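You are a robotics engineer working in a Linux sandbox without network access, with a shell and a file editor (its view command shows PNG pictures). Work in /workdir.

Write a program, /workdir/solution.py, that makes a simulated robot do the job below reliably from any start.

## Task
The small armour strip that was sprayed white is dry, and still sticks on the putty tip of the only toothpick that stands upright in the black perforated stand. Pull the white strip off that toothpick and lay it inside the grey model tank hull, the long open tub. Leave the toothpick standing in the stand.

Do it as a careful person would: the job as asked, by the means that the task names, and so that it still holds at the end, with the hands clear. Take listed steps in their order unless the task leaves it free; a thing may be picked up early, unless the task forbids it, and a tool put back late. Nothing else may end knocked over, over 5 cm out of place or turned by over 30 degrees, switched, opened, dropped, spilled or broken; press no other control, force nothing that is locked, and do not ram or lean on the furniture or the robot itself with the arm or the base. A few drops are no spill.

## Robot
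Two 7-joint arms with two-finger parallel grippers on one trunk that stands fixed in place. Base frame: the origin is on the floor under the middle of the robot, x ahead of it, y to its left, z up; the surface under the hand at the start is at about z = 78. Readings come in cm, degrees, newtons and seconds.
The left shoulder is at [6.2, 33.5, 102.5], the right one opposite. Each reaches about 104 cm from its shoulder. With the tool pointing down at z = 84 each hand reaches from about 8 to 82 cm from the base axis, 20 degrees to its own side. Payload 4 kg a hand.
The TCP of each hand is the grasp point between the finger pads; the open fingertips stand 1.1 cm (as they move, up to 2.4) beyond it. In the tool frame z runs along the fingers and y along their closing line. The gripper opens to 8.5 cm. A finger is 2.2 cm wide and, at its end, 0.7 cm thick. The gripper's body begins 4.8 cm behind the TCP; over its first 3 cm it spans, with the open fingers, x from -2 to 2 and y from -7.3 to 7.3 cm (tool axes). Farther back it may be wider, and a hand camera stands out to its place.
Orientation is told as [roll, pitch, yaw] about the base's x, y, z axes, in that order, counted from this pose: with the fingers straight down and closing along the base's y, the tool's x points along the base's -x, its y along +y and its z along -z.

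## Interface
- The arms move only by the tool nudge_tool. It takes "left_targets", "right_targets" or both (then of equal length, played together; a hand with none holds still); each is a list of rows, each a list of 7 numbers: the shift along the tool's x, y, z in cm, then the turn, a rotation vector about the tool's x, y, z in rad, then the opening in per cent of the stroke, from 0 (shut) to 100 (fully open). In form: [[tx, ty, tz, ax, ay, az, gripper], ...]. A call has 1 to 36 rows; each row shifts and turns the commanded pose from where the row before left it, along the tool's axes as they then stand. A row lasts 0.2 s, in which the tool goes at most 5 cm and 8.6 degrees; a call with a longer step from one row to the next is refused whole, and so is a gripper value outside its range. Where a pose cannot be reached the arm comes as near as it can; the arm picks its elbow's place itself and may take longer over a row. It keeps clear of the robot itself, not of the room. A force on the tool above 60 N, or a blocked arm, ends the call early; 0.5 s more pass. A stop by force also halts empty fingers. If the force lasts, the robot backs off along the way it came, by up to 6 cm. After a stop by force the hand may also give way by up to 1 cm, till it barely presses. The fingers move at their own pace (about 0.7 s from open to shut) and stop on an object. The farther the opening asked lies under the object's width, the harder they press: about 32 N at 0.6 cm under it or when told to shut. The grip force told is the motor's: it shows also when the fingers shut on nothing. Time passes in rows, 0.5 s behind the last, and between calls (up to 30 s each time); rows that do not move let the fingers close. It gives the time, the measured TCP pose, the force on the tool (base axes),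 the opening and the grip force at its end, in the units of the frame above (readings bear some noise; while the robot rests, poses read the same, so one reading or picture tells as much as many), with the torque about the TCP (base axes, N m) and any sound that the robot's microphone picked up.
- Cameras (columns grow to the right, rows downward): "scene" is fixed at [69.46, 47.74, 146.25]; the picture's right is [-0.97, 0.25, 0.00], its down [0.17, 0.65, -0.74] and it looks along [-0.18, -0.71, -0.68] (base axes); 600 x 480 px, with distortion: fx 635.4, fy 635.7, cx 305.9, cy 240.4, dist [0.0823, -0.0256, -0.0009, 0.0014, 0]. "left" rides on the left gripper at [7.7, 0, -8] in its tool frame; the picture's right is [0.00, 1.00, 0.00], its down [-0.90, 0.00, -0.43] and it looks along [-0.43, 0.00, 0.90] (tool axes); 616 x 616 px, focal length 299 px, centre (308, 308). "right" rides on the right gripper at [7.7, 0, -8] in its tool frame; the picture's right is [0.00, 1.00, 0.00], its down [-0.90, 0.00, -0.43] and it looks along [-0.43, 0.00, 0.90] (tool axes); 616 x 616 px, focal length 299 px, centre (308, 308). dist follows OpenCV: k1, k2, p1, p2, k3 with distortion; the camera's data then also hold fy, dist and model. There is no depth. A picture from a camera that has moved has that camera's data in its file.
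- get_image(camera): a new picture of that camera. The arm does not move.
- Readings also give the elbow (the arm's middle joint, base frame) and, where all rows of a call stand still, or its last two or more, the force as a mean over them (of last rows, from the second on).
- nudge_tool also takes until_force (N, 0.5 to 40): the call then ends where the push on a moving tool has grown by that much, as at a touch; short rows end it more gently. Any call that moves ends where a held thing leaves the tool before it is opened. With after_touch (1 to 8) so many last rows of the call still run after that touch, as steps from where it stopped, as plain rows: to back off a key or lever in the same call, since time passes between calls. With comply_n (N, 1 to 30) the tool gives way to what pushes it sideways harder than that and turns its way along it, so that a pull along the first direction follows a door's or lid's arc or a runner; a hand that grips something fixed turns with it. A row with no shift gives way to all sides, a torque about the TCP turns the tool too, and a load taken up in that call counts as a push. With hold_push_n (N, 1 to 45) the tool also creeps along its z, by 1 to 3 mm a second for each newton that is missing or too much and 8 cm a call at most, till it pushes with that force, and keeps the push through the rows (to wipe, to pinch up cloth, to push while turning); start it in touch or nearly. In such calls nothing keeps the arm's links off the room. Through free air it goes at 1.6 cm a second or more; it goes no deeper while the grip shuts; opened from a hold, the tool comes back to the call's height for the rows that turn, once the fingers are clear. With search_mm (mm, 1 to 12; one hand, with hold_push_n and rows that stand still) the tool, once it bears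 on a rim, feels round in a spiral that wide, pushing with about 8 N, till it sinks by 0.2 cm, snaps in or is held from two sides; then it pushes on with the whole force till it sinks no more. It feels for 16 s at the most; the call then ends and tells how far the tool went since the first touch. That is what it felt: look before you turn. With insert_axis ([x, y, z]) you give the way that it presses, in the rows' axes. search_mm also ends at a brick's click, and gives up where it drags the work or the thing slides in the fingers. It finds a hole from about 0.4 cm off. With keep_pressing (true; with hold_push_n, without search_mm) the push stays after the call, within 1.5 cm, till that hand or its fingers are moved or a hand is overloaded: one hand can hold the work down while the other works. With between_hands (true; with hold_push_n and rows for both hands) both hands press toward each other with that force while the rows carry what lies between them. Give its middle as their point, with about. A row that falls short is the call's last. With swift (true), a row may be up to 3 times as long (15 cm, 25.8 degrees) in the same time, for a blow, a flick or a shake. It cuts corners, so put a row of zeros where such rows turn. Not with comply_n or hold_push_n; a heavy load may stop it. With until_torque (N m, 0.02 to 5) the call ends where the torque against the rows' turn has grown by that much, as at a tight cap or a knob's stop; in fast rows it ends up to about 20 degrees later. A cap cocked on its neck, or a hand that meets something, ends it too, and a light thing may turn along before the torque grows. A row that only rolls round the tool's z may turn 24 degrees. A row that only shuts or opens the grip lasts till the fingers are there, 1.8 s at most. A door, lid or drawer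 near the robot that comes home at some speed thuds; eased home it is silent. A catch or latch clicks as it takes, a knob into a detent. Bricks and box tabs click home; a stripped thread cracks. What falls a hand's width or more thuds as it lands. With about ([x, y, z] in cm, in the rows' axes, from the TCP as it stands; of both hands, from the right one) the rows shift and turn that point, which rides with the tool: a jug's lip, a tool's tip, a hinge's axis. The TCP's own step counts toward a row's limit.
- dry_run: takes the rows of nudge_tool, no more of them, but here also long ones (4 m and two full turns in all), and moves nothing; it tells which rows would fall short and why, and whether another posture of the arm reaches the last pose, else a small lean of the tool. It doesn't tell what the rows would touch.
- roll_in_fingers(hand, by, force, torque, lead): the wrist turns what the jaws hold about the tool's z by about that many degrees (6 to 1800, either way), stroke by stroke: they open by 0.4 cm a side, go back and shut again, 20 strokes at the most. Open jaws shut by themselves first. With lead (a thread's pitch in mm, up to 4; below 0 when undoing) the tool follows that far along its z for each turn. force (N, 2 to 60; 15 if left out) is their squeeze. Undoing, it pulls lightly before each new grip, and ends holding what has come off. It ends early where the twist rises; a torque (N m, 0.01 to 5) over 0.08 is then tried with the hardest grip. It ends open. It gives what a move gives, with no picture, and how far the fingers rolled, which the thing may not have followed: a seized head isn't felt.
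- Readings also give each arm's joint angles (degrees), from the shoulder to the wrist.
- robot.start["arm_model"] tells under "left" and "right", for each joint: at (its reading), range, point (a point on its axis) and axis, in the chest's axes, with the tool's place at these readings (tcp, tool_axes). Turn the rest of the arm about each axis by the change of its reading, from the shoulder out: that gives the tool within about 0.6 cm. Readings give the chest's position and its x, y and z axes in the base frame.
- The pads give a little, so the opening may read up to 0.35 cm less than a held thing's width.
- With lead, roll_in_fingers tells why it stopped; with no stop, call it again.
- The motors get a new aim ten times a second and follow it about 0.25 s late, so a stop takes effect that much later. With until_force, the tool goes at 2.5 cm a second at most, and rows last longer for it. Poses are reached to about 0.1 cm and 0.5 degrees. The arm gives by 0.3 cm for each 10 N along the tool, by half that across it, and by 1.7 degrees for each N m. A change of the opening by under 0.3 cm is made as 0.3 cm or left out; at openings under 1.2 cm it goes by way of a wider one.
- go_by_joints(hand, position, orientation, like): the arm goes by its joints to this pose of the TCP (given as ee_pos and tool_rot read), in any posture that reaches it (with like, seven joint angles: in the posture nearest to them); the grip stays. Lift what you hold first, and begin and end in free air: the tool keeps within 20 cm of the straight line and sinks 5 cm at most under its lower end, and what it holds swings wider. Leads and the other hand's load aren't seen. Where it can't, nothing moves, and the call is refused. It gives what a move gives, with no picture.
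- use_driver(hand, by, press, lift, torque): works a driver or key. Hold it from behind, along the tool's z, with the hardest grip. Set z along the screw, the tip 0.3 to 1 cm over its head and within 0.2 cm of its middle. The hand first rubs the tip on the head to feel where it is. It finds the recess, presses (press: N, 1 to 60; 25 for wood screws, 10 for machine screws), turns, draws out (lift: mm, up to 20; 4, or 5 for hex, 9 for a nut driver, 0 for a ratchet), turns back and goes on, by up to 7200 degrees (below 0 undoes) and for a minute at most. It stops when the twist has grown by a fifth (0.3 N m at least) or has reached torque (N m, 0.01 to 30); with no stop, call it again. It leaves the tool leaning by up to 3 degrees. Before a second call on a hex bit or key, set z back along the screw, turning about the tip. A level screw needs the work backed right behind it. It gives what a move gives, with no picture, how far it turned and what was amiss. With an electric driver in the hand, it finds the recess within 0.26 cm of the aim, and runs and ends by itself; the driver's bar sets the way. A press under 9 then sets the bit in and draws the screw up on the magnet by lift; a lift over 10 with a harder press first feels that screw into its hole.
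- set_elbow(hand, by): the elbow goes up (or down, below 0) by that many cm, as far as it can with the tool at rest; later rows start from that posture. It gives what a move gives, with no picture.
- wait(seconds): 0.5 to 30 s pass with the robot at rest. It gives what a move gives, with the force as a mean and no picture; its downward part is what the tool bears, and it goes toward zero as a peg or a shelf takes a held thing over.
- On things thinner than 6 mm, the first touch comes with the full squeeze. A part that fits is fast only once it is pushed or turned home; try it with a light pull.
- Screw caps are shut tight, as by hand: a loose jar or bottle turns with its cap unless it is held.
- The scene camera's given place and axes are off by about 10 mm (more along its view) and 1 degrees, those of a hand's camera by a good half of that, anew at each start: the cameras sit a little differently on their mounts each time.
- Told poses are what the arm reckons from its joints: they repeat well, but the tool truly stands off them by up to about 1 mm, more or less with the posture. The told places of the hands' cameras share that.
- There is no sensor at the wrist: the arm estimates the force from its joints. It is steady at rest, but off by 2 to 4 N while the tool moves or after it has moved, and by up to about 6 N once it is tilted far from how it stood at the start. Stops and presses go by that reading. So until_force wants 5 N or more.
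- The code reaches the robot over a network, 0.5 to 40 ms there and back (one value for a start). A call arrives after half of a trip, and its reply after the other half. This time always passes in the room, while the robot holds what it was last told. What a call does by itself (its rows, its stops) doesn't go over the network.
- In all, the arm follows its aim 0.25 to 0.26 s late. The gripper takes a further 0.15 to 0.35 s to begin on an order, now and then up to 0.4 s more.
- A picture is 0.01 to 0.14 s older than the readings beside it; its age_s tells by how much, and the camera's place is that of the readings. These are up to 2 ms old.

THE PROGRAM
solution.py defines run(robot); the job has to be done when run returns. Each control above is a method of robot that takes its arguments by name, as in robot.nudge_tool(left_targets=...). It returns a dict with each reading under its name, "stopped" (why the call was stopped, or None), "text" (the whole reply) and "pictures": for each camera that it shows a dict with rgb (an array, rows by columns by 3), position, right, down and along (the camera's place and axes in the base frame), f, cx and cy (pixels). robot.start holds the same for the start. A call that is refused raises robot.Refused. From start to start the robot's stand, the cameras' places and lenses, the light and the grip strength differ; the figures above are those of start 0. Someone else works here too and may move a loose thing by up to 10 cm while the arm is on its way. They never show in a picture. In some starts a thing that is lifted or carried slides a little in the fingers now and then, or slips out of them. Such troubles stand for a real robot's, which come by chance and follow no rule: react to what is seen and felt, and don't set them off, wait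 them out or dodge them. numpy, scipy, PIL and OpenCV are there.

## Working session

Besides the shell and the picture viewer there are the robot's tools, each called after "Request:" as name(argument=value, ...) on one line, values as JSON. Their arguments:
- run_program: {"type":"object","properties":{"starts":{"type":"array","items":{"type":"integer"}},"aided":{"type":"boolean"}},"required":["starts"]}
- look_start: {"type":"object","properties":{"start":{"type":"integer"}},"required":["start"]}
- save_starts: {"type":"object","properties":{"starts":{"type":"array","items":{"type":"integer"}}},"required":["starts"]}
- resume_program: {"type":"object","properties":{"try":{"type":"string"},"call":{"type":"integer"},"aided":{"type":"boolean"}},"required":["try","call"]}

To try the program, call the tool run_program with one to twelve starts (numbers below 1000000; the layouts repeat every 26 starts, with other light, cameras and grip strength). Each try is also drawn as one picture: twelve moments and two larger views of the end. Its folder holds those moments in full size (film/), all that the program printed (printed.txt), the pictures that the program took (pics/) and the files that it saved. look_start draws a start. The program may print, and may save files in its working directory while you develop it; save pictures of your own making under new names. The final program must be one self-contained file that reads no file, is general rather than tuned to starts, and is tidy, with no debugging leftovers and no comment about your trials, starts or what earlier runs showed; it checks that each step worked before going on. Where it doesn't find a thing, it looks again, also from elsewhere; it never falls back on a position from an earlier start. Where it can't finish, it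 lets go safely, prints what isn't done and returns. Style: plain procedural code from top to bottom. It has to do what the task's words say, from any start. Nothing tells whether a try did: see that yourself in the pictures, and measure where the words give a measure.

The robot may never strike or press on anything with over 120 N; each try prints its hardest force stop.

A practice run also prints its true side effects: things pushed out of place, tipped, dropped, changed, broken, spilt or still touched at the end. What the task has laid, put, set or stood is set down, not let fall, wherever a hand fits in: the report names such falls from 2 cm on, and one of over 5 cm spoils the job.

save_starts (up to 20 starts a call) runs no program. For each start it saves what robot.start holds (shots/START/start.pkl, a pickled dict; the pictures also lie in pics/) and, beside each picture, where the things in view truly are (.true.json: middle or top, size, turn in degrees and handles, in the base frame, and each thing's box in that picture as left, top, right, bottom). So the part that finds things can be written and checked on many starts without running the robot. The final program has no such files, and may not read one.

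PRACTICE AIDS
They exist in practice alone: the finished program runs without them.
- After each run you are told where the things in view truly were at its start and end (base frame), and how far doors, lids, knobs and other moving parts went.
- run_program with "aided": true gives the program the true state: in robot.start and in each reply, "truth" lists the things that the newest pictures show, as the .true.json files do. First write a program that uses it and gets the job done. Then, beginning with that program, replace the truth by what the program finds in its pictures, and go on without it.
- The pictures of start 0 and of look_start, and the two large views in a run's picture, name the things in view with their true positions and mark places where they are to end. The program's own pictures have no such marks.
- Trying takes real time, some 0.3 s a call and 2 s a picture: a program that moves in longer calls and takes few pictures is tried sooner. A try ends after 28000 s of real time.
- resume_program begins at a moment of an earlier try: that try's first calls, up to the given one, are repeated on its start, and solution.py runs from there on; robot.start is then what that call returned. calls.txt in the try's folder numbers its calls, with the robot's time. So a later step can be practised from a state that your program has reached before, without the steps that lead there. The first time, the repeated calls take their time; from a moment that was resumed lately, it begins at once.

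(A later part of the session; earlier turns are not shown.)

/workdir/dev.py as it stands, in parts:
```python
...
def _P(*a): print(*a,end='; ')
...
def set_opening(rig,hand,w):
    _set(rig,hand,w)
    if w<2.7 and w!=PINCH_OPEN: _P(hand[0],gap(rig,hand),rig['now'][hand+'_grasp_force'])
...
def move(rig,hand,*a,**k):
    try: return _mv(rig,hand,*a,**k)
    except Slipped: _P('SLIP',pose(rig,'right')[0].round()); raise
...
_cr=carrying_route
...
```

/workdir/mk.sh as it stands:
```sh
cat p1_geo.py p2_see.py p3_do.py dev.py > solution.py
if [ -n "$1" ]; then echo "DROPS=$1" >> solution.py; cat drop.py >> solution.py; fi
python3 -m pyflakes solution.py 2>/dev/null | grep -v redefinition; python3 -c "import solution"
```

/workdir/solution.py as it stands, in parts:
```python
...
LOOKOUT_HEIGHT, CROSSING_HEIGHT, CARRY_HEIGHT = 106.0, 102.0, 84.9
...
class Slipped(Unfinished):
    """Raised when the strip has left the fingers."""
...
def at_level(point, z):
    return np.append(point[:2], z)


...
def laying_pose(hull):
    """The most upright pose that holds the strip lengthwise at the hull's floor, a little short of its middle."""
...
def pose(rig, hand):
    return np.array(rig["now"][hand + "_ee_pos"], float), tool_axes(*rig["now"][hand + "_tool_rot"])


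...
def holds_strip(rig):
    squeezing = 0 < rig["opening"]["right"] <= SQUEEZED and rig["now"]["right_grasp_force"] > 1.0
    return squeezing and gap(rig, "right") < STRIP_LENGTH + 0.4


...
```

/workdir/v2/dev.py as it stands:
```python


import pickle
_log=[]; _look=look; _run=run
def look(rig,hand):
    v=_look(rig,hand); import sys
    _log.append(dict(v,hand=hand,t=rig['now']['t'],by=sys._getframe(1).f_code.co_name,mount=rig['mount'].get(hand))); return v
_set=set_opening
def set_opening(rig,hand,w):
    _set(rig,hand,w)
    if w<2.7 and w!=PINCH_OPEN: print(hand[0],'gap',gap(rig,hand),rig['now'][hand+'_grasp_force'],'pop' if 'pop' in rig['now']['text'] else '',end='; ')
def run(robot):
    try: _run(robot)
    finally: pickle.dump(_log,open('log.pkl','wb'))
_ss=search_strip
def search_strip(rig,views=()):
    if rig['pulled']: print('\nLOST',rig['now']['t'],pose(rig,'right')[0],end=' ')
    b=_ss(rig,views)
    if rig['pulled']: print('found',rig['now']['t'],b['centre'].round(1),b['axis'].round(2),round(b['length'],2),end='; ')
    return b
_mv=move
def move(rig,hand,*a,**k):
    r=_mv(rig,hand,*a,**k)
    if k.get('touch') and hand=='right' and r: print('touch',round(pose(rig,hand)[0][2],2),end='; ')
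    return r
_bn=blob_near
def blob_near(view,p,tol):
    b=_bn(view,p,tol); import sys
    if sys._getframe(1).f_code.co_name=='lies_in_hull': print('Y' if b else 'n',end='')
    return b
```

```bash
cd /workdir; cat > drop2.py <<'EOF'

_carry=carry; _N=[NDROPS]
def carry(rig):
    if not _N[0] or not holds_strip(rig): return _carry(rig)
    _N[0]-=1
    r=np.random.default_rng(int(rig['robot'].start['pictures']['scene']['rgb'].sum())+_N[0]+SEED)
    position, axes = laying_pose(rig["hull"])
    R=[pose(rig,'right')]+_cr(pose(rig, "right"), (at_level(position, CARRY_HEIGHT), axes), rig["obstacles"])
    Ls=np.array([np.linalg.norm(a[0]-b[0]) for a,b in zip(R,R[1:])]); u=r.uniform(0,max(Ls.sum()-6,1))
    for (a,A),(b,B),l in zip(R,R[1:],Ls):
        s=min(u/l,1); move(rig,'right',a+s*(b-a),A@Rotation.from_rotvec(s*Rotation.from_matrix(A.T@B).as_rotvec()).as_matrix()); u-=l
        if u<=0: break
    _P('DROP',pose(rig,'right')[0].round()); set_opening(rig,'right',4.0); raise Slipped('hook')
EOF
bash mk.sh; (echo "NDROPS=3;SEED=0"; cat drop2.py) >> solution.py; sed -i 's/_P(.H.,\*\[s\[:2\].round(1) for s in r\]); return r/r and _P("H",*[s[:2].round(1) for s in r]); return r/' dev.py solution.py; tail -25 solution.py | head -12
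```

```text
    if len(r)>2: _R['rig']['dev_lost']=1; pickle.dump((s,g,o),open('route.pkl','wb'))
    _P('route',*[p.round().astype(int) for p,a in r]); return r
_ft=find_tub
def find_tub(tub,views,around,radius):
    r=_ft(tub,views,around,radius)
    if not r and len(views)<9: _P('NOTUB',sys._getframe(1).f_code.co_name)
    return r

_sp=spots_in_hull
def spots_in_hull(v,h):
    r=_sp(v,h); _R['rig']['dev_lost']=1; r and _P("H",*[s[:2].round(1) for s in r]); return r
NDROPS=3;SEED=0
```

Request:
run_program(starts=[0,1,3,4,5,8], aided=true)

```text
start 0: the program ran to its end; ended at 988 s after 716 calls; force stops 0; side effects: none; picture: runs/051_start0/film.png
truly, at the start (base frame, cm): toothpick with putty middle [74.5, -21.9, 81.3], turned -10.0 degrees; airbrush needle stop middle [54.5, -10.5, 93.9], turned to 0.0 degrees (shut 0.0, open 270.0); airbrush trigger middle [60.5, -4.7, 92.0], turned to -0.0 degrees (shut 0.0, open 22.0); airbrush middle [59.1, -5.5, 90.8], turned -134.0 degrees; braided air hose middle [57.3, -33.0, 79.9]; model stowage box middle [56.0, 20.0, 79.0], turned -80.0 degrees; airbrush cup lid middle [63.0, -22.5, 78.5], turned -90.0 degrees; airbrush holder middle [57.7, -8.6, 85.2], turned -90.0 degrees; toothpick with putty middle [64.9, 1.1, 78.3], turned 59.0 degrees; long side armour plate middle [55.3, 26.9, 78.2], turned -84.0 degrees; painted armour strip middle [73.4, -21.6, 84.3], turned -10.0 degrees; model tank hull middle [68.0, 12.4, 79.6], turned -90.0 degrees; mixing cup middle [64.0, 23.5, 80.0], turned -90.0 degrees; small bent armour plate middle [67.4, -0.9, 78.5], turned 59.0 degrees; spray-out pot middle [73.0, -33.0, 82.3], turned -90.0 degrees; perforated parts stand middle [72.0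, -19.4, 79.2], turned -90.0 degrees
truly, at the end (base frame, cm): toothpick with putty middle [74.6, -21.8, 81.3], turned -16.0 degrees; airbrush trigger middle [60.5, -4.7, 92.0], turned to -0.0 degrees (shut 0.0, open 22.0); airbrush middle [59.1, -5.5, 90.8], turned -134.0 degrees; paint jar cap middle [72.0, 24.5, 82.6], turned -98.0 degrees; model tank hull middle [67.8, 12.9, 79.6], turned -91.0 degrees; mixing cup middle [64.0, 23.5, 80.0], turned -90.0 degrees; paint jar middle [72.0, 24.5, 80.5], turned -98.0 degrees; paint jar cap middle [73.2, 30.3, 82.6], turned -86.0 degrees; painted armour strip middle [69.5, 3.2, 78.2], turned -103.0 degrees; model stowage box middle [56.0, 20.0, 79.0], turned -80.0 degrees; toothpick with putty middle [64.9, 1.1, 78.3], turned 59.0 degrees; mixing cup middle [63.0, 29.5, 80.0], turned -90.0 degrees; paint jar middle [73.2, 30.3, 80.5], turned -86.0 degrees; small bent armour plate middle [67.4, -0.9, 78.5], turned 59.0 degrees; paint jar cap middle [72.0, 36.1, 82.6], turned -74.0 degrees; long side armour plate middle [55.3, 26.9, 78.2], turned -84.0 degrees
truly, parts that move: airbrush needle stop turns from 0 (shut) to 270 (open) degrees: 0 at the start, 0 to 0 on the way, 0 at the end; airbrush trigger turns from 0 (shut) to 22 (open) degrees: -0 at the start, -0 to -0 on the way, -0 at the end; pressure knob turns from 0 (shut) to 300 (open) degrees: 150 at the start, 150 to 150 on the way, 150 at the end; shaker cup slides from 0 (shut) to 4 (open) mm: -0 at the start, -0 to -0 on the way, -0 at the end; compressor switch turns from -12 (shut) to 12 (open) degrees: 12 at the start, 12 to 12 on the way, 12 at the end; turntable platter turns from 0 (shut) to 360 (open) degrees: 0 at the start, 0 to 0 on the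 way, 0 at the end; extractor switch turns from -12 (shut) to 12 (open) degrees: -12 at the start, -12 to -12 on the way, -12 at the end
r 2.77 17.9; l 0.18 25.1; DROP [72.  5. 85.]; 
t 154 [71.4  2.3 78.2] 35 2.9; true [([71.6, 2.2, 78.2], 35.0)]; by [  1.  -11.5]; push lean [  4. -20.] dz -0.1 True; 
t 220 [71.7 -7.8 78.2] 178 2.9; true []; grip lean [ 0. -2.] dz 0.08 True; r 2.63 17.4; DROP [74.  0. 85.]; 
t 305 [73.1  0.5 78.2] 129 2.9; true [([73.3, 0.3, 78.2], 128.0)]; grip lean [12.  0.] dz 0.05 True; r 2.63 32.5; SLIP [72. -0. 85.]; 
t 380 [72.5 -0.1 78.2] 107 2.9; true [([72.7, -0.3, 78.2], 106.0)]; grip lean [8. 0.] dz 0.05 True; r 2.66 17.3; DROP [71.  5. 85.]; 
t 458 [71.9  4.5 78.2] 120 2.0; true [([71.9, 4.7, 78.2], 121.0)]; by [ 2.2 -8.2]; push lean [  7. -25.] dz -0.11 True; 
t 525 [71.5  3.8 78.2] 110 1.7; true [([71.5, 4.2, 78.2], 107.0)]; by [  0.9 -11.5]; push lean [  0. -35.] dz 0.1 True; 
t 593 [71.5  3.5 78.2] 107 1.7; true [([71.5, 3.9, 78.2], 107.0)]; by [ 0.3 -8.5]; push lean [  4. -20.] dz -0.08 True; 
t 658 [70.7  2.7 78.2] 108 2.1; true [([70.8, 2.9, 78.2], 105.0)]; by [-1.5 -0.1]; push lean [-4. 15.] dz -0.06 True; 
t 724 [70.1  2.7 78.2] 90 1.9; true [([70.4, 2.9, 78.2], 91.0)]; by [-0.4 -1.4]; push lean [  0. -15.] dz -0.07 True; 
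t 789 [69.9  2.7 78.2] 90 1.9; true [([70.2, 2.9, 78.2], 88.0)]; by [-0.7  1.3]; push lean [ 8. -5.] dz 0.0 True; 
t 854 [69.5  2.7 78.2] 79 1.8; true [([69.8, 3.0, 78.2], 78.0)]; by [-0.5  1.4]; push lean [8. 0.] dz 0.03 True; 
t 919 none; true [([69.5, 3.2, 78.2], 77.0)]; 
t 978 none; true [([69.5, 3.2, 78.2], 77.0)]; Not done: the strip isn't laid in the hull; the white strip wasn't found.

start 1: the program ran to its end; ended at 507 s after 346 calls; force stops 0; side effects: none; picture: runs/051_start1/film.png
truly, at the start (base frame, cm): toothpick with putty middle [74.5, -16.9, 81.3], turned -10.0 degrees; airbrush trigger middle [60.5, 0.4, 92.0], turned to -0.0 degrees (shut 0.0, open 22.0); airbrush middle [59.1, -0.5, 90.8], turned -134.0 degrees; airbrush needle stop middle [54.5, -5.5, 93.9], turned to 0.0 degrees (shut 0.0, open 270.0); model stowage box middle [56.0, 25.0, 79.0], turned -80.0 degrees; mixing cup middle [64.0, 28.5, 80.0], turned -90.0 degrees; long side armour plate middle [55.3, 31.9, 78.2], turned -84.0 degrees; model tank hull middle [68.0, 17.4, 79.6], turned -90.0 degrees; toothpick with putty middle [64.9, 6.1, 78.3], turned 59.0 degrees; mixing cup middle [63.0, 34.5, 80.0], turned -90.0 degrees; paint jar cap middle [72.0, 29.5, 82.6], turned -98.0 degrees; small bent armour plate middle [67.4, 4.1, 78.5], turned 59.0 degrees; paint jar middle [72.0, 29.5, 80.5], turned -98.0 degrees; airbrush holder middle [57.7, -3.5, 85.2], turned -90.0 degrees; short side armour plate middle [56.3, 39.7, 78.2], turned -98.0 degrees; paint jar cap middle [73.2, 35.3, 82.6], turned -86.0 degrees
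truly, at the end (base frame, cm): toothpick with putty middle [75.0, -16.5, 81.3], turned -29.0 degrees; airbrush trigger middle [60.5, 0.4, 92.0], turned to -0.0 degrees (shut 0.0, open 22.0); airbrush middle [59.1, -0.5, 90.8], turned -134.0 degrees; airbrush needle stop middle [54.5, -5.5, 93.9], turned to 0.0 degrees (shut 0.0, open 270.0); model tank hull middle [68.0, 17.4, 79.6], turned -90.0 degrees; paint jar cap middle [72.0, 29.5, 82.6], turned -98.0 degrees; toothpick with putty middle [64.9, 6.1, 78.3], turned 59.0 degrees; small bent armour plate middle [67.4, 4.1, 78.5], turned 59.0 degrees; mixing cup middle [64.0, 28.5, 80.0], turned -90.0 degrees; paint jar middle [72.0, 29.5, 80.5], turned -98.0 degrees; model stowage box middle [56.0, 25.0, 79.0], turned -80.0 degrees; paint jar cap middle [73.2, 35.3, 82.6], turned -86.0 degrees; mixing cup middle [63.0, 34.5, 80.0], turned -90.0 degrees; paint jar middle [73.2, 35.3, 80.5], turned -86.0 degrees; airbrush holder middle [57.7, -3.5, 85.2], turned -90.0 degrees; toothpick middle [88.7, 17.6, 78.6], turned -4.0 degrees
truly, parts that move: airbrush trigger turns from 0 (shut) to 22 (open) degrees: -0 at the start, -0 to -0 on the way, -0 at the end; airbrush needle stop turns from 0 (shut) to 270 (open) degrees: 0 at the start, 0 to 0 on the way, 0 at the end; pressure knob turns from 0 (shut) to 300 (open) degrees: 150 at the start, 150 to 150 on the way, 150 at the end; shaker cup slides from 0 (shut) to 4 (open) mm: -0 at the start, -0 to -0 on the way, -0 at the end; turntable platter turns from 0 (shut) to 360 (open) degrees: 0 at the start, 0 to 0 on the way, 0 at the end; extractor switch turns from -12 (shut) to 12 (open) degrees: -12 at the start, -12 to -12 on the way, -12 at the end
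r 2.75 18.4; l 0.2 18.3; DROP [ 72. -16.  88.]; 
t 152 [ 73.9 -19.1  79.4] 167 2.8; true []; grip lean [0. 0.] dz 0.09 True; r 2.4 0.0; r 2.15 0.2; 
t 217 [ 74.1 -18.5  79.7] 50 2.8; true []; by [ 1.4 -0.6]; push lean [ 4. -0.] dz -0.24 True; 
t 287 [ 74.8 -19.   79.3] 52 2.7; true []; by [1.5 0.2]; push lean [0. 0.] dz 0.14 True; 
t 359 [ 75.4 -18.8  79.2] 66 2.7; true []; by [1.5 0.1]; push lean [-0.  5.] dz 0.24 True; 
t 426 [ 76.3 -18.9  79.2] 77 2.8; true []; by [1.4 0.5]; push lean [-4.  5.] dz 1.13 False; 
t 490 [ 76.3 -18.8  79.3] 78 2.7; true []; Not done: the strip isn't laid in the hull; it fell to [ 76. -19.  79.], where the hand can't get at it.

start 3: the program ran to its end; ended at 483 s after 339 calls; force stops 0; side effects: none; picture: runs/051_start3/film.png
truly, at the start (base frame, cm): toothpick with putty middle [74.5, -21.9, 81.3], turned -10.0 degrees; airbrush needle stop middle [54.5, -10.5, 93.9], turned to 0.0 degrees (shut 0.0, open 270.0); airbrush trigger middle [60.5, -4.6, 92.0], turned to -0.0 degrees (shut 0.0, open 22.0); airbrush middle [59.1, -5.5, 90.8], turned -134.0 degrees; model stowage box middle [56.0, 20.0, 79.0], turned -80.0 degrees; airbrush holder middle [57.7, -8.5, 85.2], turned -90.0 degrees; braided air hose middle [57.3, -33.0, 79.9]; toothpick with putty middle [64.9, 1.1, 78.3], turned 59.0 degrees; long side armour plate middle [55.3, 26.9, 78.2], turned -84.0 degrees; model tank hull middle [68.0, 12.4, 79.6], turned -90.0 degrees; mixing cup middle [64.0, 23.5, 80.0], turned -90.0 degrees; small bent armour plate middle [67.4, -0.9, 78.5], turned 59.0 degrees; airbrush cup lid middle [63.0, -22.5, 78.5], turned -90.0 degrees; mixing cup middle [63.0, 29.5, 80.0], turned -90.0 degrees; paint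 jar cap middle [72.0, 24.5, 82.6], turned -98.0 degrees; painted armour strip middle [73.5, -21.6, 84.3], turned -10.0 degrees
truly, at the end (base frame, cm): toothpick with putty middle [74.6, -21.9, 81.3], turned -13.0 degrees; airbrush trigger middle [60.5, -4.6, 92.0], turned to -0.0 degrees (shut 0.0, open 22.0); airbrush middle [59.1, -5.5, 90.8], turned -134.0 degrees; paint jar cap middle [72.0, 24.5, 82.6], turned -98.0 degrees; model tank hull middle [68.0, 12.4, 79.6], turned -90.0 degrees; mixing cup middle [64.0, 23.5, 80.0], turned -90.0 degrees; paint jar middle [72.0, 24.5, 80.5], turned -98.0 degrees; paint jar cap middle [73.2, 30.3, 82.6], turned -86.0 degrees; model stowage box middle [56.0, 20.0, 79.0], turned -80.0 degrees; airbrush needle stop middle [54.5, -10.5, 93.9], turned to 0.0 degrees (shut 0.0, open 270.0); toothpick with putty middle [64.9, 1.1, 78.3], turned 59.0 degrees; mixing cup middle [63.0, 29.5, 80.0], turned -90.0 degrees; paint jar middle [73.2, 30.3, 80.5], turned -86.0 degrees; small bent armour plate middle [67.4, -0.9, 78.5], turned 59.0 degrees; painted armour strip middle [73.8, -1.5, 78.5], turned 150.0 degrees; paint jar cap middle [72.0, 36.1, 82.6], turned -74.0 degrees
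truly, parts that move: airbrush needle stop turns from 0 (shut) to 270 (open) degrees: 0 at the start, 0 to 0 on the way, 0 at the end; airbrush trigger turns from 0 (shut) to 22 (open) degrees: -0 at the start, -0 to -0 on the way, -0 at the end; pressure knob turns from 0 (shut) to 300 (open) degrees: 150 at the start, 150 to 150 on the way, 150 at the end; shaker cup slides from 0 (shut) to 4 (open) mm: -0 at the start, -0 to -0 on the way, -0 at the end; turntable platter turns from 0 (shut) to 360 (open) degrees: 0 at the start, 0 to 0 on the way, 0 at the end; extractor switch turns from -12 (shut) to 12 (open) degrees: -12 at the start, -12 to -12 on the way, -12 at the end
r 2.77 17.3; l 0.2 19.8; DROP [76.  1. 85.]; 
t 156 [73.3 -1.3 80.3] 160 2.3; true [([73.8, -1.5, 78.5], 150.0)]; grip lean [12.  0.] dz -1.63 False; 
t 216 [73.2 -1.5 80.3] 151 2.4; true [([73.8, -1.5, 78.5], 150.0)]; by [-4.2 -7.4]; push lean [ -4. -15.] dz -1.54 False; 
t 280 [73.2 -1.4 80.3] 158 2.4; true [([73.8, -1.5, 78.5], 150.0)]; by [-3.2 -7.9]; push lean [ -0. -15.] dz -1.46 False; 
t 342 [73.3 -1.4 80.3] 152 2.5; true [([73.8, -1.5, 78.5], 150.0)]; by [-1.1  1. ]; push lean [ 4. 20.] dz -1.52 False; 
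t 406 [73.3 -1.4 80.3] 153 2.3; true [([73.8, -1.5, 78.5], 150.0)]; by [-0.8  1.3]; push lean [ 8. -5.] dz -1.68 False; 
t 470 [73.2 -1.3 80.3] 153 2.4; true [([73.8, -1.5, 78.5], 150.0)]; Not done: the strip isn't laid in the hull; it fell to [73. -1. 80.], where the hand can't get at it.

start 4: the program ran to its end; ended at 417 s after 300 calls; force stops 0; side effects: none; picture: runs/051_start4/film.png
truly, at the start (base frame, cm): toothpick with putty middle [74.5, -16.9, 81.3], turned -10.0 degrees; airbrush needle stop middle [54.5, -5.5, 93.9], turned to 0.0 degrees (shut 0.0, open 270.0); airbrush trigger middle [60.5, 0.4, 92.0], turned to -0.0 degrees (shut 0.0, open 22.0); airbrush middle [59.1, -0.5, 90.8], turned -134.0 degrees; model stowage box middle [56.0, 25.0, 79.0], turned -80.0 degrees; airbrush holder middle [57.7, -3.5, 85.2], turned -90.0 degrees; long side armour plate middle [55.3, 31.9, 78.2], turned -84.0 degrees; toothpick with putty middle [64.9, 6.1, 78.3], turned 59.0 degrees; mixing cup middle [64.0, 28.5, 80.0], turned -90.0 degrees; model tank hull middle [68.0, 17.4, 79.6], turned -90.0 degrees; braided air hose middle [57.3, -28.0, 79.9]; small bent armour plate middle [67.4, 4.1, 78.5], turned 59.0 degrees; mixing cup middle [63.0, 34.5, 80.0], turned -90.0 degrees; paint jar cap middle [72.0, 29.5, 82.6], turned -98.0 degrees; short side armour plate middle [56.3, 39.7, 78.2], turned -98.0 degrees; airbrush cup lid middle [63.0, -17.5, 78.5], turned -90.0 degrees
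truly, at the end (base frame, cm): toothpick with putty middle [74.5, -16.9, 81.3], turned -11.0 degrees; painted armour strip middle [67.5, 15.2, 78.5], turned 92.0 degrees; model tank hull middle [68.1, 17.4, 79.6], turned -90.0 degrees; airbrush trigger middle [60.5, 0.4, 92.0], turned to -0.0 degrees (shut 0.0, open 22.0); airbrush middle [59.1, -0.5, 90.8], turned -134.0 degrees; toothpick with putty middle [64.9, 6.1, 78.3], turned 59.0 degrees; small bent armour plate middle [67.4, 4.1, 78.5], turned 59.0 degrees; paint jar cap middle [72.0, 29.5, 82.6], turned -98.0 degrees; mixing cup middle [64.0, 28.5, 80.0], turned -90.0 degrees; model stowage box middle [56.0, 25.0, 79.0], turned -80.0 degrees; paint jar middle [72.0, 29.5, 80.5], turned -98.0 degrees; airbrush needle stop middle [54.5, -5.5, 93.9], turned to 0.0 degrees (shut 0.0, open 270.0); mixing cup middle [63.0, 34.5, 80.0], turned -90.0 degrees; paint jar cap middle [73.2, 35.3, 82.6], turned -86.0 degrees; airbrush holder middle [57.7, -3.5, 85.2], turned -90.0 degrees; long side armour plate middle [55.3, 31.9, 78.2], turned -84.0 degrees
truly, parts that move: airbrush needle stop turns from 0 (shut) to 270 (open) degrees: 0 at the start, 0 to 0 on the way, 0 at the end; airbrush trigger turns from 0 (shut) to 22 (open) degrees: -0 at the start, -0 to -0 on the way, -0 at the end; pressure knob turns from 0 (shut) to 300 (open) degrees: 150 at the start, 150 to 150 on the way, 150 at the end; compressor switch turns from -12 (shut) to 12 (open) degrees: 12 at the start, 12 to 12 on the way, 12 at the end; shaker cup slides from 0 (shut) to 4 (open) mm: -0 at the start, -0 to -0 on the way, -0 at the end; turntable platter turns from 0 (shut) to 360 (open) degrees: 0 at the start, 0 to 0 on the way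, 0 at the end; extractor switch turns from -12 (shut) to 12 (open) degrees: -12 at the start, -12 to -12 on the way, -12 at the end
r 2.75 16.9; l 0.19 36.9; DROP [74. -8. 87.]; 
t 151 [71.6 -2.8 78.2] 55 2.5; true [([71.9, -3.0, 78.2], 55.0)]; grip lean [8. 0.] dz 0.05 True; r 2.69 20.9; DROP [77.  2. 85.]; 
t 234 [77.3  2.9 78.2] 87 2.7; true [([77.4, 2.8, 78.2], 86.0)]; grip lean [20.  0.] dz 0.06 True; r 2.72 20.6; DROP [76.  3. 85.]; 
t 313 [76.   3.4 78.2] 118 2.9; true [([76.1, 3.4, 78.2], 118.0)]; grip lean [16.  0.] dz 0.04 True; r 2.53 0.0; r 2.11 0.4; 
t 375 [76.2  3.3 78.2] 120 2.9; true [([76.3, 3.3, 78.2], 121.0)]; grip lean [16.  0.] dz 0.03 True; r 2.8 20.9; route [74  9 85] [68 16 85]; YYThe strip lies in the hull.

start 5: the program ran to its end; ended at 438 s after 305 calls; force stops 0; side effects: none; picture: runs/051_start5/film.png
truly, at the start (base frame, cm): toothpick with putty middle [69.5, -16.9, 81.3], turned -10.0 degrees; airbrush needle stop middle [49.5, -5.5, 93.9], turned to 0.0 degrees (shut 0.0, open 270.0); airbrush trigger middle [55.5, 0.4, 92.0], turned to -0.0 degrees (shut 0.0, open 22.0); airbrush middle [54.1, -0.5, 90.8], turned -134.0 degrees; braided air hose middle [52.3, -28.0, 79.9]; model stowage box middle [51.0, 25.0, 79.0], turned -80.0 degrees; long side armour plate middle [50.3, 31.9, 78.2], turned -84.0 degrees; mixing cup middle [59.0, 28.5, 80.0], turned -90.0 degrees; airbrush cup lid middle [58.0, -17.5, 78.5], turned -90.0 degrees; model tank hull middle [63.0, 17.4, 79.6], turned -90.0 degrees; mixing cup middle [58.0, 34.5, 80.0], turned -90.0 degrees; airbrush holder middle [52.7, -3.6, 85.2], turned -90.0 degrees; paint jar cap middle [67.0, 29.5, 82.6], turned -98.0 degrees; toothpick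 with putty middle [59.9, 6.1, 78.3], turned 59.0 degrees; painted armour strip middle [68.4, -16.6, 84.3], turned -10.0 degrees; short side armour plate middle [51.3, 39.7, 78.2], turned -98.0 degrees
truly, at the end (base frame, cm): toothpick with putty middle [69.4, -16.9, 81.3], turned -10.0 degrees; model tank hull middle [62.9, 17.4, 79.6], turned -90.0 degrees; painted armour strip middle [62.2, 15.5, 78.5], turned -90.0 degrees; airbrush trigger middle [55.5, 0.4, 92.0], turned to -0.0 degrees (shut 0.0, open 22.0); airbrush middle [54.1, -0.5, 90.8], turned -134.0 degrees; toothpick with putty middle [59.9, 6.1, 78.3], turned 59.0 degrees; small bent armour plate middle [62.4, 4.1, 78.5], turned 59.0 degrees; paint jar cap middle [67.0, 29.5, 82.6], turned -98.0 degrees; mixing cup middle [59.0, 28.5, 80.0], turned -90.0 degrees; paint jar middle [67.0, 29.5, 80.5], turned -98.0 degrees; model stowage box middle [51.0, 25.0, 79.0], turned -80.0 degrees; paint jar cap middle [68.2, 35.3, 82.6], turned -86.0 degrees; mixing cup middle [58.0, 34.5, 80.0], turned -90.0 degrees; airbrush needle stop middle [49.5, -5.5, 93.9], turned to 0.0 degrees (shut 0.0, open 270.0); paint jar middle [68.2, 35.3, 80.5], turned -86.0 degrees; long side armour plate middle [50.3, 31.9, 78.2], turned -84.0 degrees
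truly, parts that move: airbrush needle stop turns from 0 (shut) to 270 (open) degrees: 0 at the start, 0 to 0 on the way, 0 at the end; airbrush trigger turns from 0 (shut) to 22 (open) degrees: -0 at the start, -0 to -0 on the way, -0 at the end; pressure knob turns from 0 (shut) to 300 (open) degrees: 150 at the start, 150 to 150 on the way, 150 at the end; compressor switch turns from -12 (shut) to 12 (open) degrees: 12 at the start, 12 to 12 on the way, 12 at the end; shaker cup slides from 0 (shut) to 4 (open) mm: -0 at the start, -0 to -0 on the way, -0 at the end; turntable platter turns from 0 (shut) to 360 (open) degrees: 0 at the start, 0 to 0 on the way, 0 at the end; extractor switch turns from -12 (shut) to 12 (open) degrees: -12 at the start, -12 to -12 on the way, -12 at the end
r 2.76 4.6; r 2.76 18.5; l 0.2 13.7; DROP [71.  2. 85.]; 
t 154 [69.7 -0.5 78.2] 73 2.8; true [([69.8, -0.7, 78.2], 73.0)]; grip lean [4. 0.] dz 0.09 True; r 2.76 3.8; r 2.76 19.1; DROP [69.  7. 85.]; 
t 239 [68.8  7.5 78.2] 115 2.9; true [([68.7, 7.4, 78.2], 116.0)]; grip lean [12.  0.] dz 0.1 True; r 2.76 4.3; r 2.76 18.8; DROP [68.  9. 85.]; 
t 323 [67.1  8.4 78.2] 169 2.8; true [([67.0, 8.3, 78.2], 169.0)]; by [  0.7 -11.5]; push lean [ -3. -30.] dz -0.08 True; 
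t 390 [66.2  1.  78.2] 173 2.8; true [([66.3, 0.9, 78.2], 172.0)]; grip lean [28.  0.] dz 0.1 True; r 2.64 2.3; r 2.64 18.3; route [73  1 85] [63 16 85]; YYThe strip lies in the hull.

start 8: the program ran to its end; ended at 425 s after 310 calls; force stops 0; side effects: none; picture: runs/051_start8/film.png
truly, at the start (base frame, cm): toothpick with putty middle [69.5, -16.9, 81.3], turned -10.0 degrees; airbrush trigger middle [55.5, 0.4, 92.0], turned to -0.0 degrees (shut 0.0, open 22.0); airbrush middle [54.1, -0.5, 90.8], turned -134.0 degrees; airbrush needle stop middle [49.5, -5.5, 93.9], turned to 0.0 degrees (shut 0.0, open 270.0); model stowage box middle [51.0, 25.0, 79.0], turned -80.0 degrees; model tank hull middle [63.0, 17.4, 79.6], turned -90.0 degrees; braided air hose middle [52.3, -28.0, 79.9]; toothpick with putty middle [59.9, 6.1, 78.3], turned 59.0 degrees; mixing cup middle [59.0, 28.5, 80.0], turned -90.0 degrees; small bent armour plate middle [62.4, 4.1, 78.5], turned 59.0 degrees; paint jar cap middle [67.0, 29.5, 82.6], turned -98.0 degrees; airbrush holder middle [52.7, -3.6, 85.2], turned -90.0 degrees; airbrush cup lid middle [58.0, -17.5, 78.5], turned -90.0 degrees; long side armour plate middle [50.3, 31.9, 78.2], turned -84.0 degrees; painted armour strip middle [68.4, -16.6, 84.3], turned -10.0 degrees; paint jar middle [67.0, 29.5, 80.5], turned -98.0 degrees
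truly, at the end (base frame, cm): toothpick with putty middle [69.6, -16.9, 81.3], turned -14.0 degrees; model tank hull middle [63.0, 17.4, 79.6], turned -90.0 degrees; painted armour strip middle [63.2, 15.4, 78.5], turned 87.0 degrees; airbrush trigger middle [55.5, 0.4, 91.9], turned to -0.0 degrees (shut 0.0, open 22.0); airbrush middle [54.1, -0.5, 90.8], turned -134.0 degrees; toothpick with putty middle [59.9, 6.1, 78.3], turned 59.0 degrees; small bent armour plate middle [62.4, 4.1, 78.5], turned 59.0 degrees; paint jar cap middle [67.0, 29.5, 82.6], turned -98.0 degrees; mixing cup middle [59.0, 28.5, 80.0], turned -90.0 degrees; paint jar middle [67.0, 29.5, 80.5], turned -98.0 degrees; model stowage box middle [51.0, 25.0, 79.0], turned -80.0 degrees; paint jar cap middle [68.2, 35.3, 82.6], turned -86.0 degrees; mixing cup middle [58.0, 34.5, 80.0], turned -90.0 degrees; airbrush needle stop middle [49.5, -5.5, 93.9], turned to 0.0 degrees (shut 0.0, open 270.0); paint jar middle [68.2, 35.3, 80.5], turned -86.0 degrees; long side armour plate middle [50.3, 31.9, 78.2], turned -84.0 degrees
truly, parts that move: airbrush trigger turns from 0 (shut) to 22 (open) degrees: -0 at the start, -0 to -0 on the way, -0 at the end; airbrush needle stop turns from 0 (shut) to 270 (open) degrees: 0 at the start, 0 to 0 on the way, 0 at the end; pressure knob turns from 0 (shut) to 300 (open) degrees: 150 at the start, 150 to 150 on the way, 150 at the end; compressor switch turns from -12 (shut) to 12 (open) degrees: 12 at the start, 12 to 12 on the way, 12 at the end; shaker cup slides from 0 (shut) to 4 (open) mm: -0 at the start, -0 to -0 on the way, -0 at the end; turntable platter turns from 0 (shut) to 360 (open) degrees: 0 at the start, 0 to 0 on the way, 0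 at the end; extractor switch turns from -12 (shut) to 12 (open) degrees: -12 at the start, -12 to -12 on the way, -12 at the end
r 2.76 19.9; l 0.19 34.6; DROP [69. -6. 87.]; 
t 149 [63.4 -2.9 78.2] 74 2.9; true []; grip lean [-4.  0.] dz 0.14 True; r 2.81 20.4; SLIP [64. -3. 85.]; 
t 225 [42.5 14.1 78.2] 139 2.8; true []; grip lean [0. 0.] dz 0.07 True; r 2.76 20.1; DROP [48. 15. 85.]; 
t 305 [50.2 14.1 78.2] 109 2.8; true []; grip lean [0. 0.] dz 0.14 True; r 2.71 20.6; DROP [56. 15. 85.]; 
t 384 [56.1 15.7 78.2] 90 2.8; true [([56.0, 15.6, 78.2], 90.0)]; grip lean [ 0. -2.] dz 0.15 True; r 2.71 19.3; route [57 16 85] [63 16 85]; YYThe strip lies in the hull.
```

```bash
cd /workdir && ls && wc -l p1_geo.py p2_see.py p3_do.py && cat p1_geo.py
```

```text
cal.pkl
cal.py
cams.py
dbg.py
dev.py
drop.py
drop2.py
e1.py
e2.py
e3.py
e4.py
e5.py
e6.py
e7.py
e8.py
e9.py
ed.py
exp_drag.py
exp_grip.py
good_v1.py
good_v2.py
kin.py
lib.py
lint.py
logv.py
m1.png
m2.png
m3.png
m4.png
mk.sh
mont.py
off.py
p1_geo.py
p2_see.py
p3_do.py
pics
runs
shots
solution.py
start0
summ.py
summ2.py
t1.py
t10.py
t11.py
t12.py
t13.py
t14.py
t15.py
t16.py
t17.py
t18.py
t19.py
t2.py
t20.py
t21.py
t22.py
t23.py
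t24.py
t25.py
t26.py
t27.py
t28.py
t3.py
t4.py
t5.py
t6.py
t7.py
t8.py
t9.py
v2
v3
v4
views.pkl
vox.py
x1.py
x2.py
x3.py
x4.py
x5.py
x6.py
zoom.py
  118 p1_geo.py
  658 p2_see.py
  508 p3_do.py
 1284 total
"""Pull the white armour strip off its toothpick and lay it inside the model tank hull.

1. Both hand cameras are calibrated on their own finger pads while they scan the table.
2. The right hand takes the strip by its ends, and the left hand pinches the toothpick to keep it in the stand.
3. The right hand pulls the strip off, carries it low round the tall things and sets it down in the hull by touch.
4. A strip that slips is looked for and picked up again, after a push if the fingers have no room where it lies.
"""
import contextlib
import itertools
import warnings

import cv2
import numpy as np
from scipy.ndimage import label, map_coordinates
from scipy.optimize import least_squares
from scipy.spatial import cKDTree
from scipy.spatial.transform import Rotation

# Lengths are in cm and angles in degrees, in the base frame unless said otherwise.
UP = np.array([0.0, 0.0, 1.0])
TABLE = 78.0
TABLE_MIDDLE = np.array([60.0, -10.0, TABLE])
SHOULDER = {"left": np.array([6.2, 33.5, 102.5]), "right": np.array([6.2, -33.5, 102.5])}
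WRIST_BEHIND_TCP = 31.0
WRIST_REACH = 71.0
STROKE = 8.5

STRIP_LENGTH, STRIP_WIDTH, LYING_HEIGHT = 2.8, 1.1, 0.4
# The two open tubs: outer size, and the least brightness of their colourless material in a picture.
HULL = dict(length=17.2, width=5.4, height=3.0, brightness=40)
STAND = dict(length=13.7, width=10.9, height=2.3, brightness=-10)
PLATE = TABLE + 1.6  # the stand's perforated plate

# The TCP's height for looking round, for crossing over tall things and for carrying the strip.
LOOKOUT_HEIGHT, CROSSING_HEIGHT, CARRY_HEIGHT = 106.0, 102.0, 84.9
# Places (x, y) from which each hand scans its side of the table, and its yaw there.
LOOKOUTS = {"left": [(53, 16), (50, 24), (54, 8), (44, 14), (54, 32)],
            "right": [(x, y) for column, x in enumerate((44, 56, 68))
                      for y in (-32, -20.5, -9, 2.5, 14)[::(-1) ** column]]}
LOOKOUT_YAW = {"left": 0, "right": -90}
LEFT_REST = (34, 42)
MIDDLE_YAW = -150  # from which the right wrist can roll the short way to any yaw that is used

GRIP_DEPTH, PINCH_DEPTH = 1.85, 1.7  # how far beyond the TCP the strip and the toothpick are held
SQUEEZED = STRIP_LENGTH - 0.33       # the opening asked for to hold the strip by its ends
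PINCH_OPEN = 2.0
TOUCH = 6.0                          # N
ATTEMPTS = 24

# Edges of an open finger pad in the tool frame, y counted from the pad's inner face:
# start, end, a direction towards the brighter side, number of sample points.
PAD_EDGES = [
    ((1.1, 0.175, -2.43), (1.1, 0.175, 0.6), (0, 1, 0), 12),
    ((1.1, 0.69, -2.43), (1.1, 0.69, -0.5), (0, -1, 0), 8),
    ((1.1, 0.3, -2.63), (1.1, 0.57, -2.63), (0, 0, 1), 5),
    ((1.1, 0.03, 0.8), (1.1, 0.14, 0.8), (0, 0, 1), 3),
    ((0.7, 0.01, 1.09), (-0.8, 0.01, 1.09), (0, 0, 1), 10),
    ((-1.07, 0.01, 0.3), (-1.07, 0.01, -1.6), (-1, 0, 0), 8),
]


class Unfinished(Exception):
    """Raised with the reason why the job cannot go on."""


class OutOfReach(Unfinished):
    """Raised when a hand falls short of a pose."""


class Slipped(Unfinished):
    """Raised when the strip has left the fingers."""


# ---------------------------------------------------------------- geometry

def unit(vector):
    return np.asarray(vector, float) / np.linalg.norm(vector)


def at_level(point, z):
    return np.append(point[:2], z)


def turn(axis, degrees):
    return Rotation.from_rotvec(unit(axis) * np.radians(degrees)).as_matrix()


def tool_axes(roll=0.0, pitch=0.0, yaw=0.0):
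    """The tool's axes, as columns, for an orientation as the robot tells it."""
    return Rotation.from_euler("xyz", [roll, pitch, yaw], degrees=True).as_matrix() @ np.diag([-1.0, 1.0, -1.0])


def frame(z, x):
    """Axes with this z, and with an x as near to the given one as can be."""
    z = unit(z)
    x = unit(x - z * (x @ z))
    return np.column_stack([x, np.cross(z, x), z])


def overreach(hand, position, axes):
    return max(np.linalg.norm(position - WRIST_BEHIND_TCP * axes[:, 2] - SHOULDER[hand]) - WRIST_REACH, 0.0)


def in_reach(hand, position, axes):
    return overreach(hand, position, axes) == 0


def leaned(hand, position, axes):
    """The axes, leaned towards the shoulder just as far as the reach demands."""
    hinge = np.cross(UP, SHOULDER[hand] - position)
    options = Rotation.from_rotvec(np.outer(np.radians(range(0, 60, 2)), unit(hinge))).as_matrix() @ axes
    return next((option for option in options if in_reach(hand, position, option)), options[-1])


def fingertip(gap):
    """How far the fingertips stand beyond the TCP at this opening."""
    return np.interp(gap, [0.0, 2.8, 4.5, 6.5, STROKE], [2.4, 2.35, 2.17, 1.75, 1.1])
```

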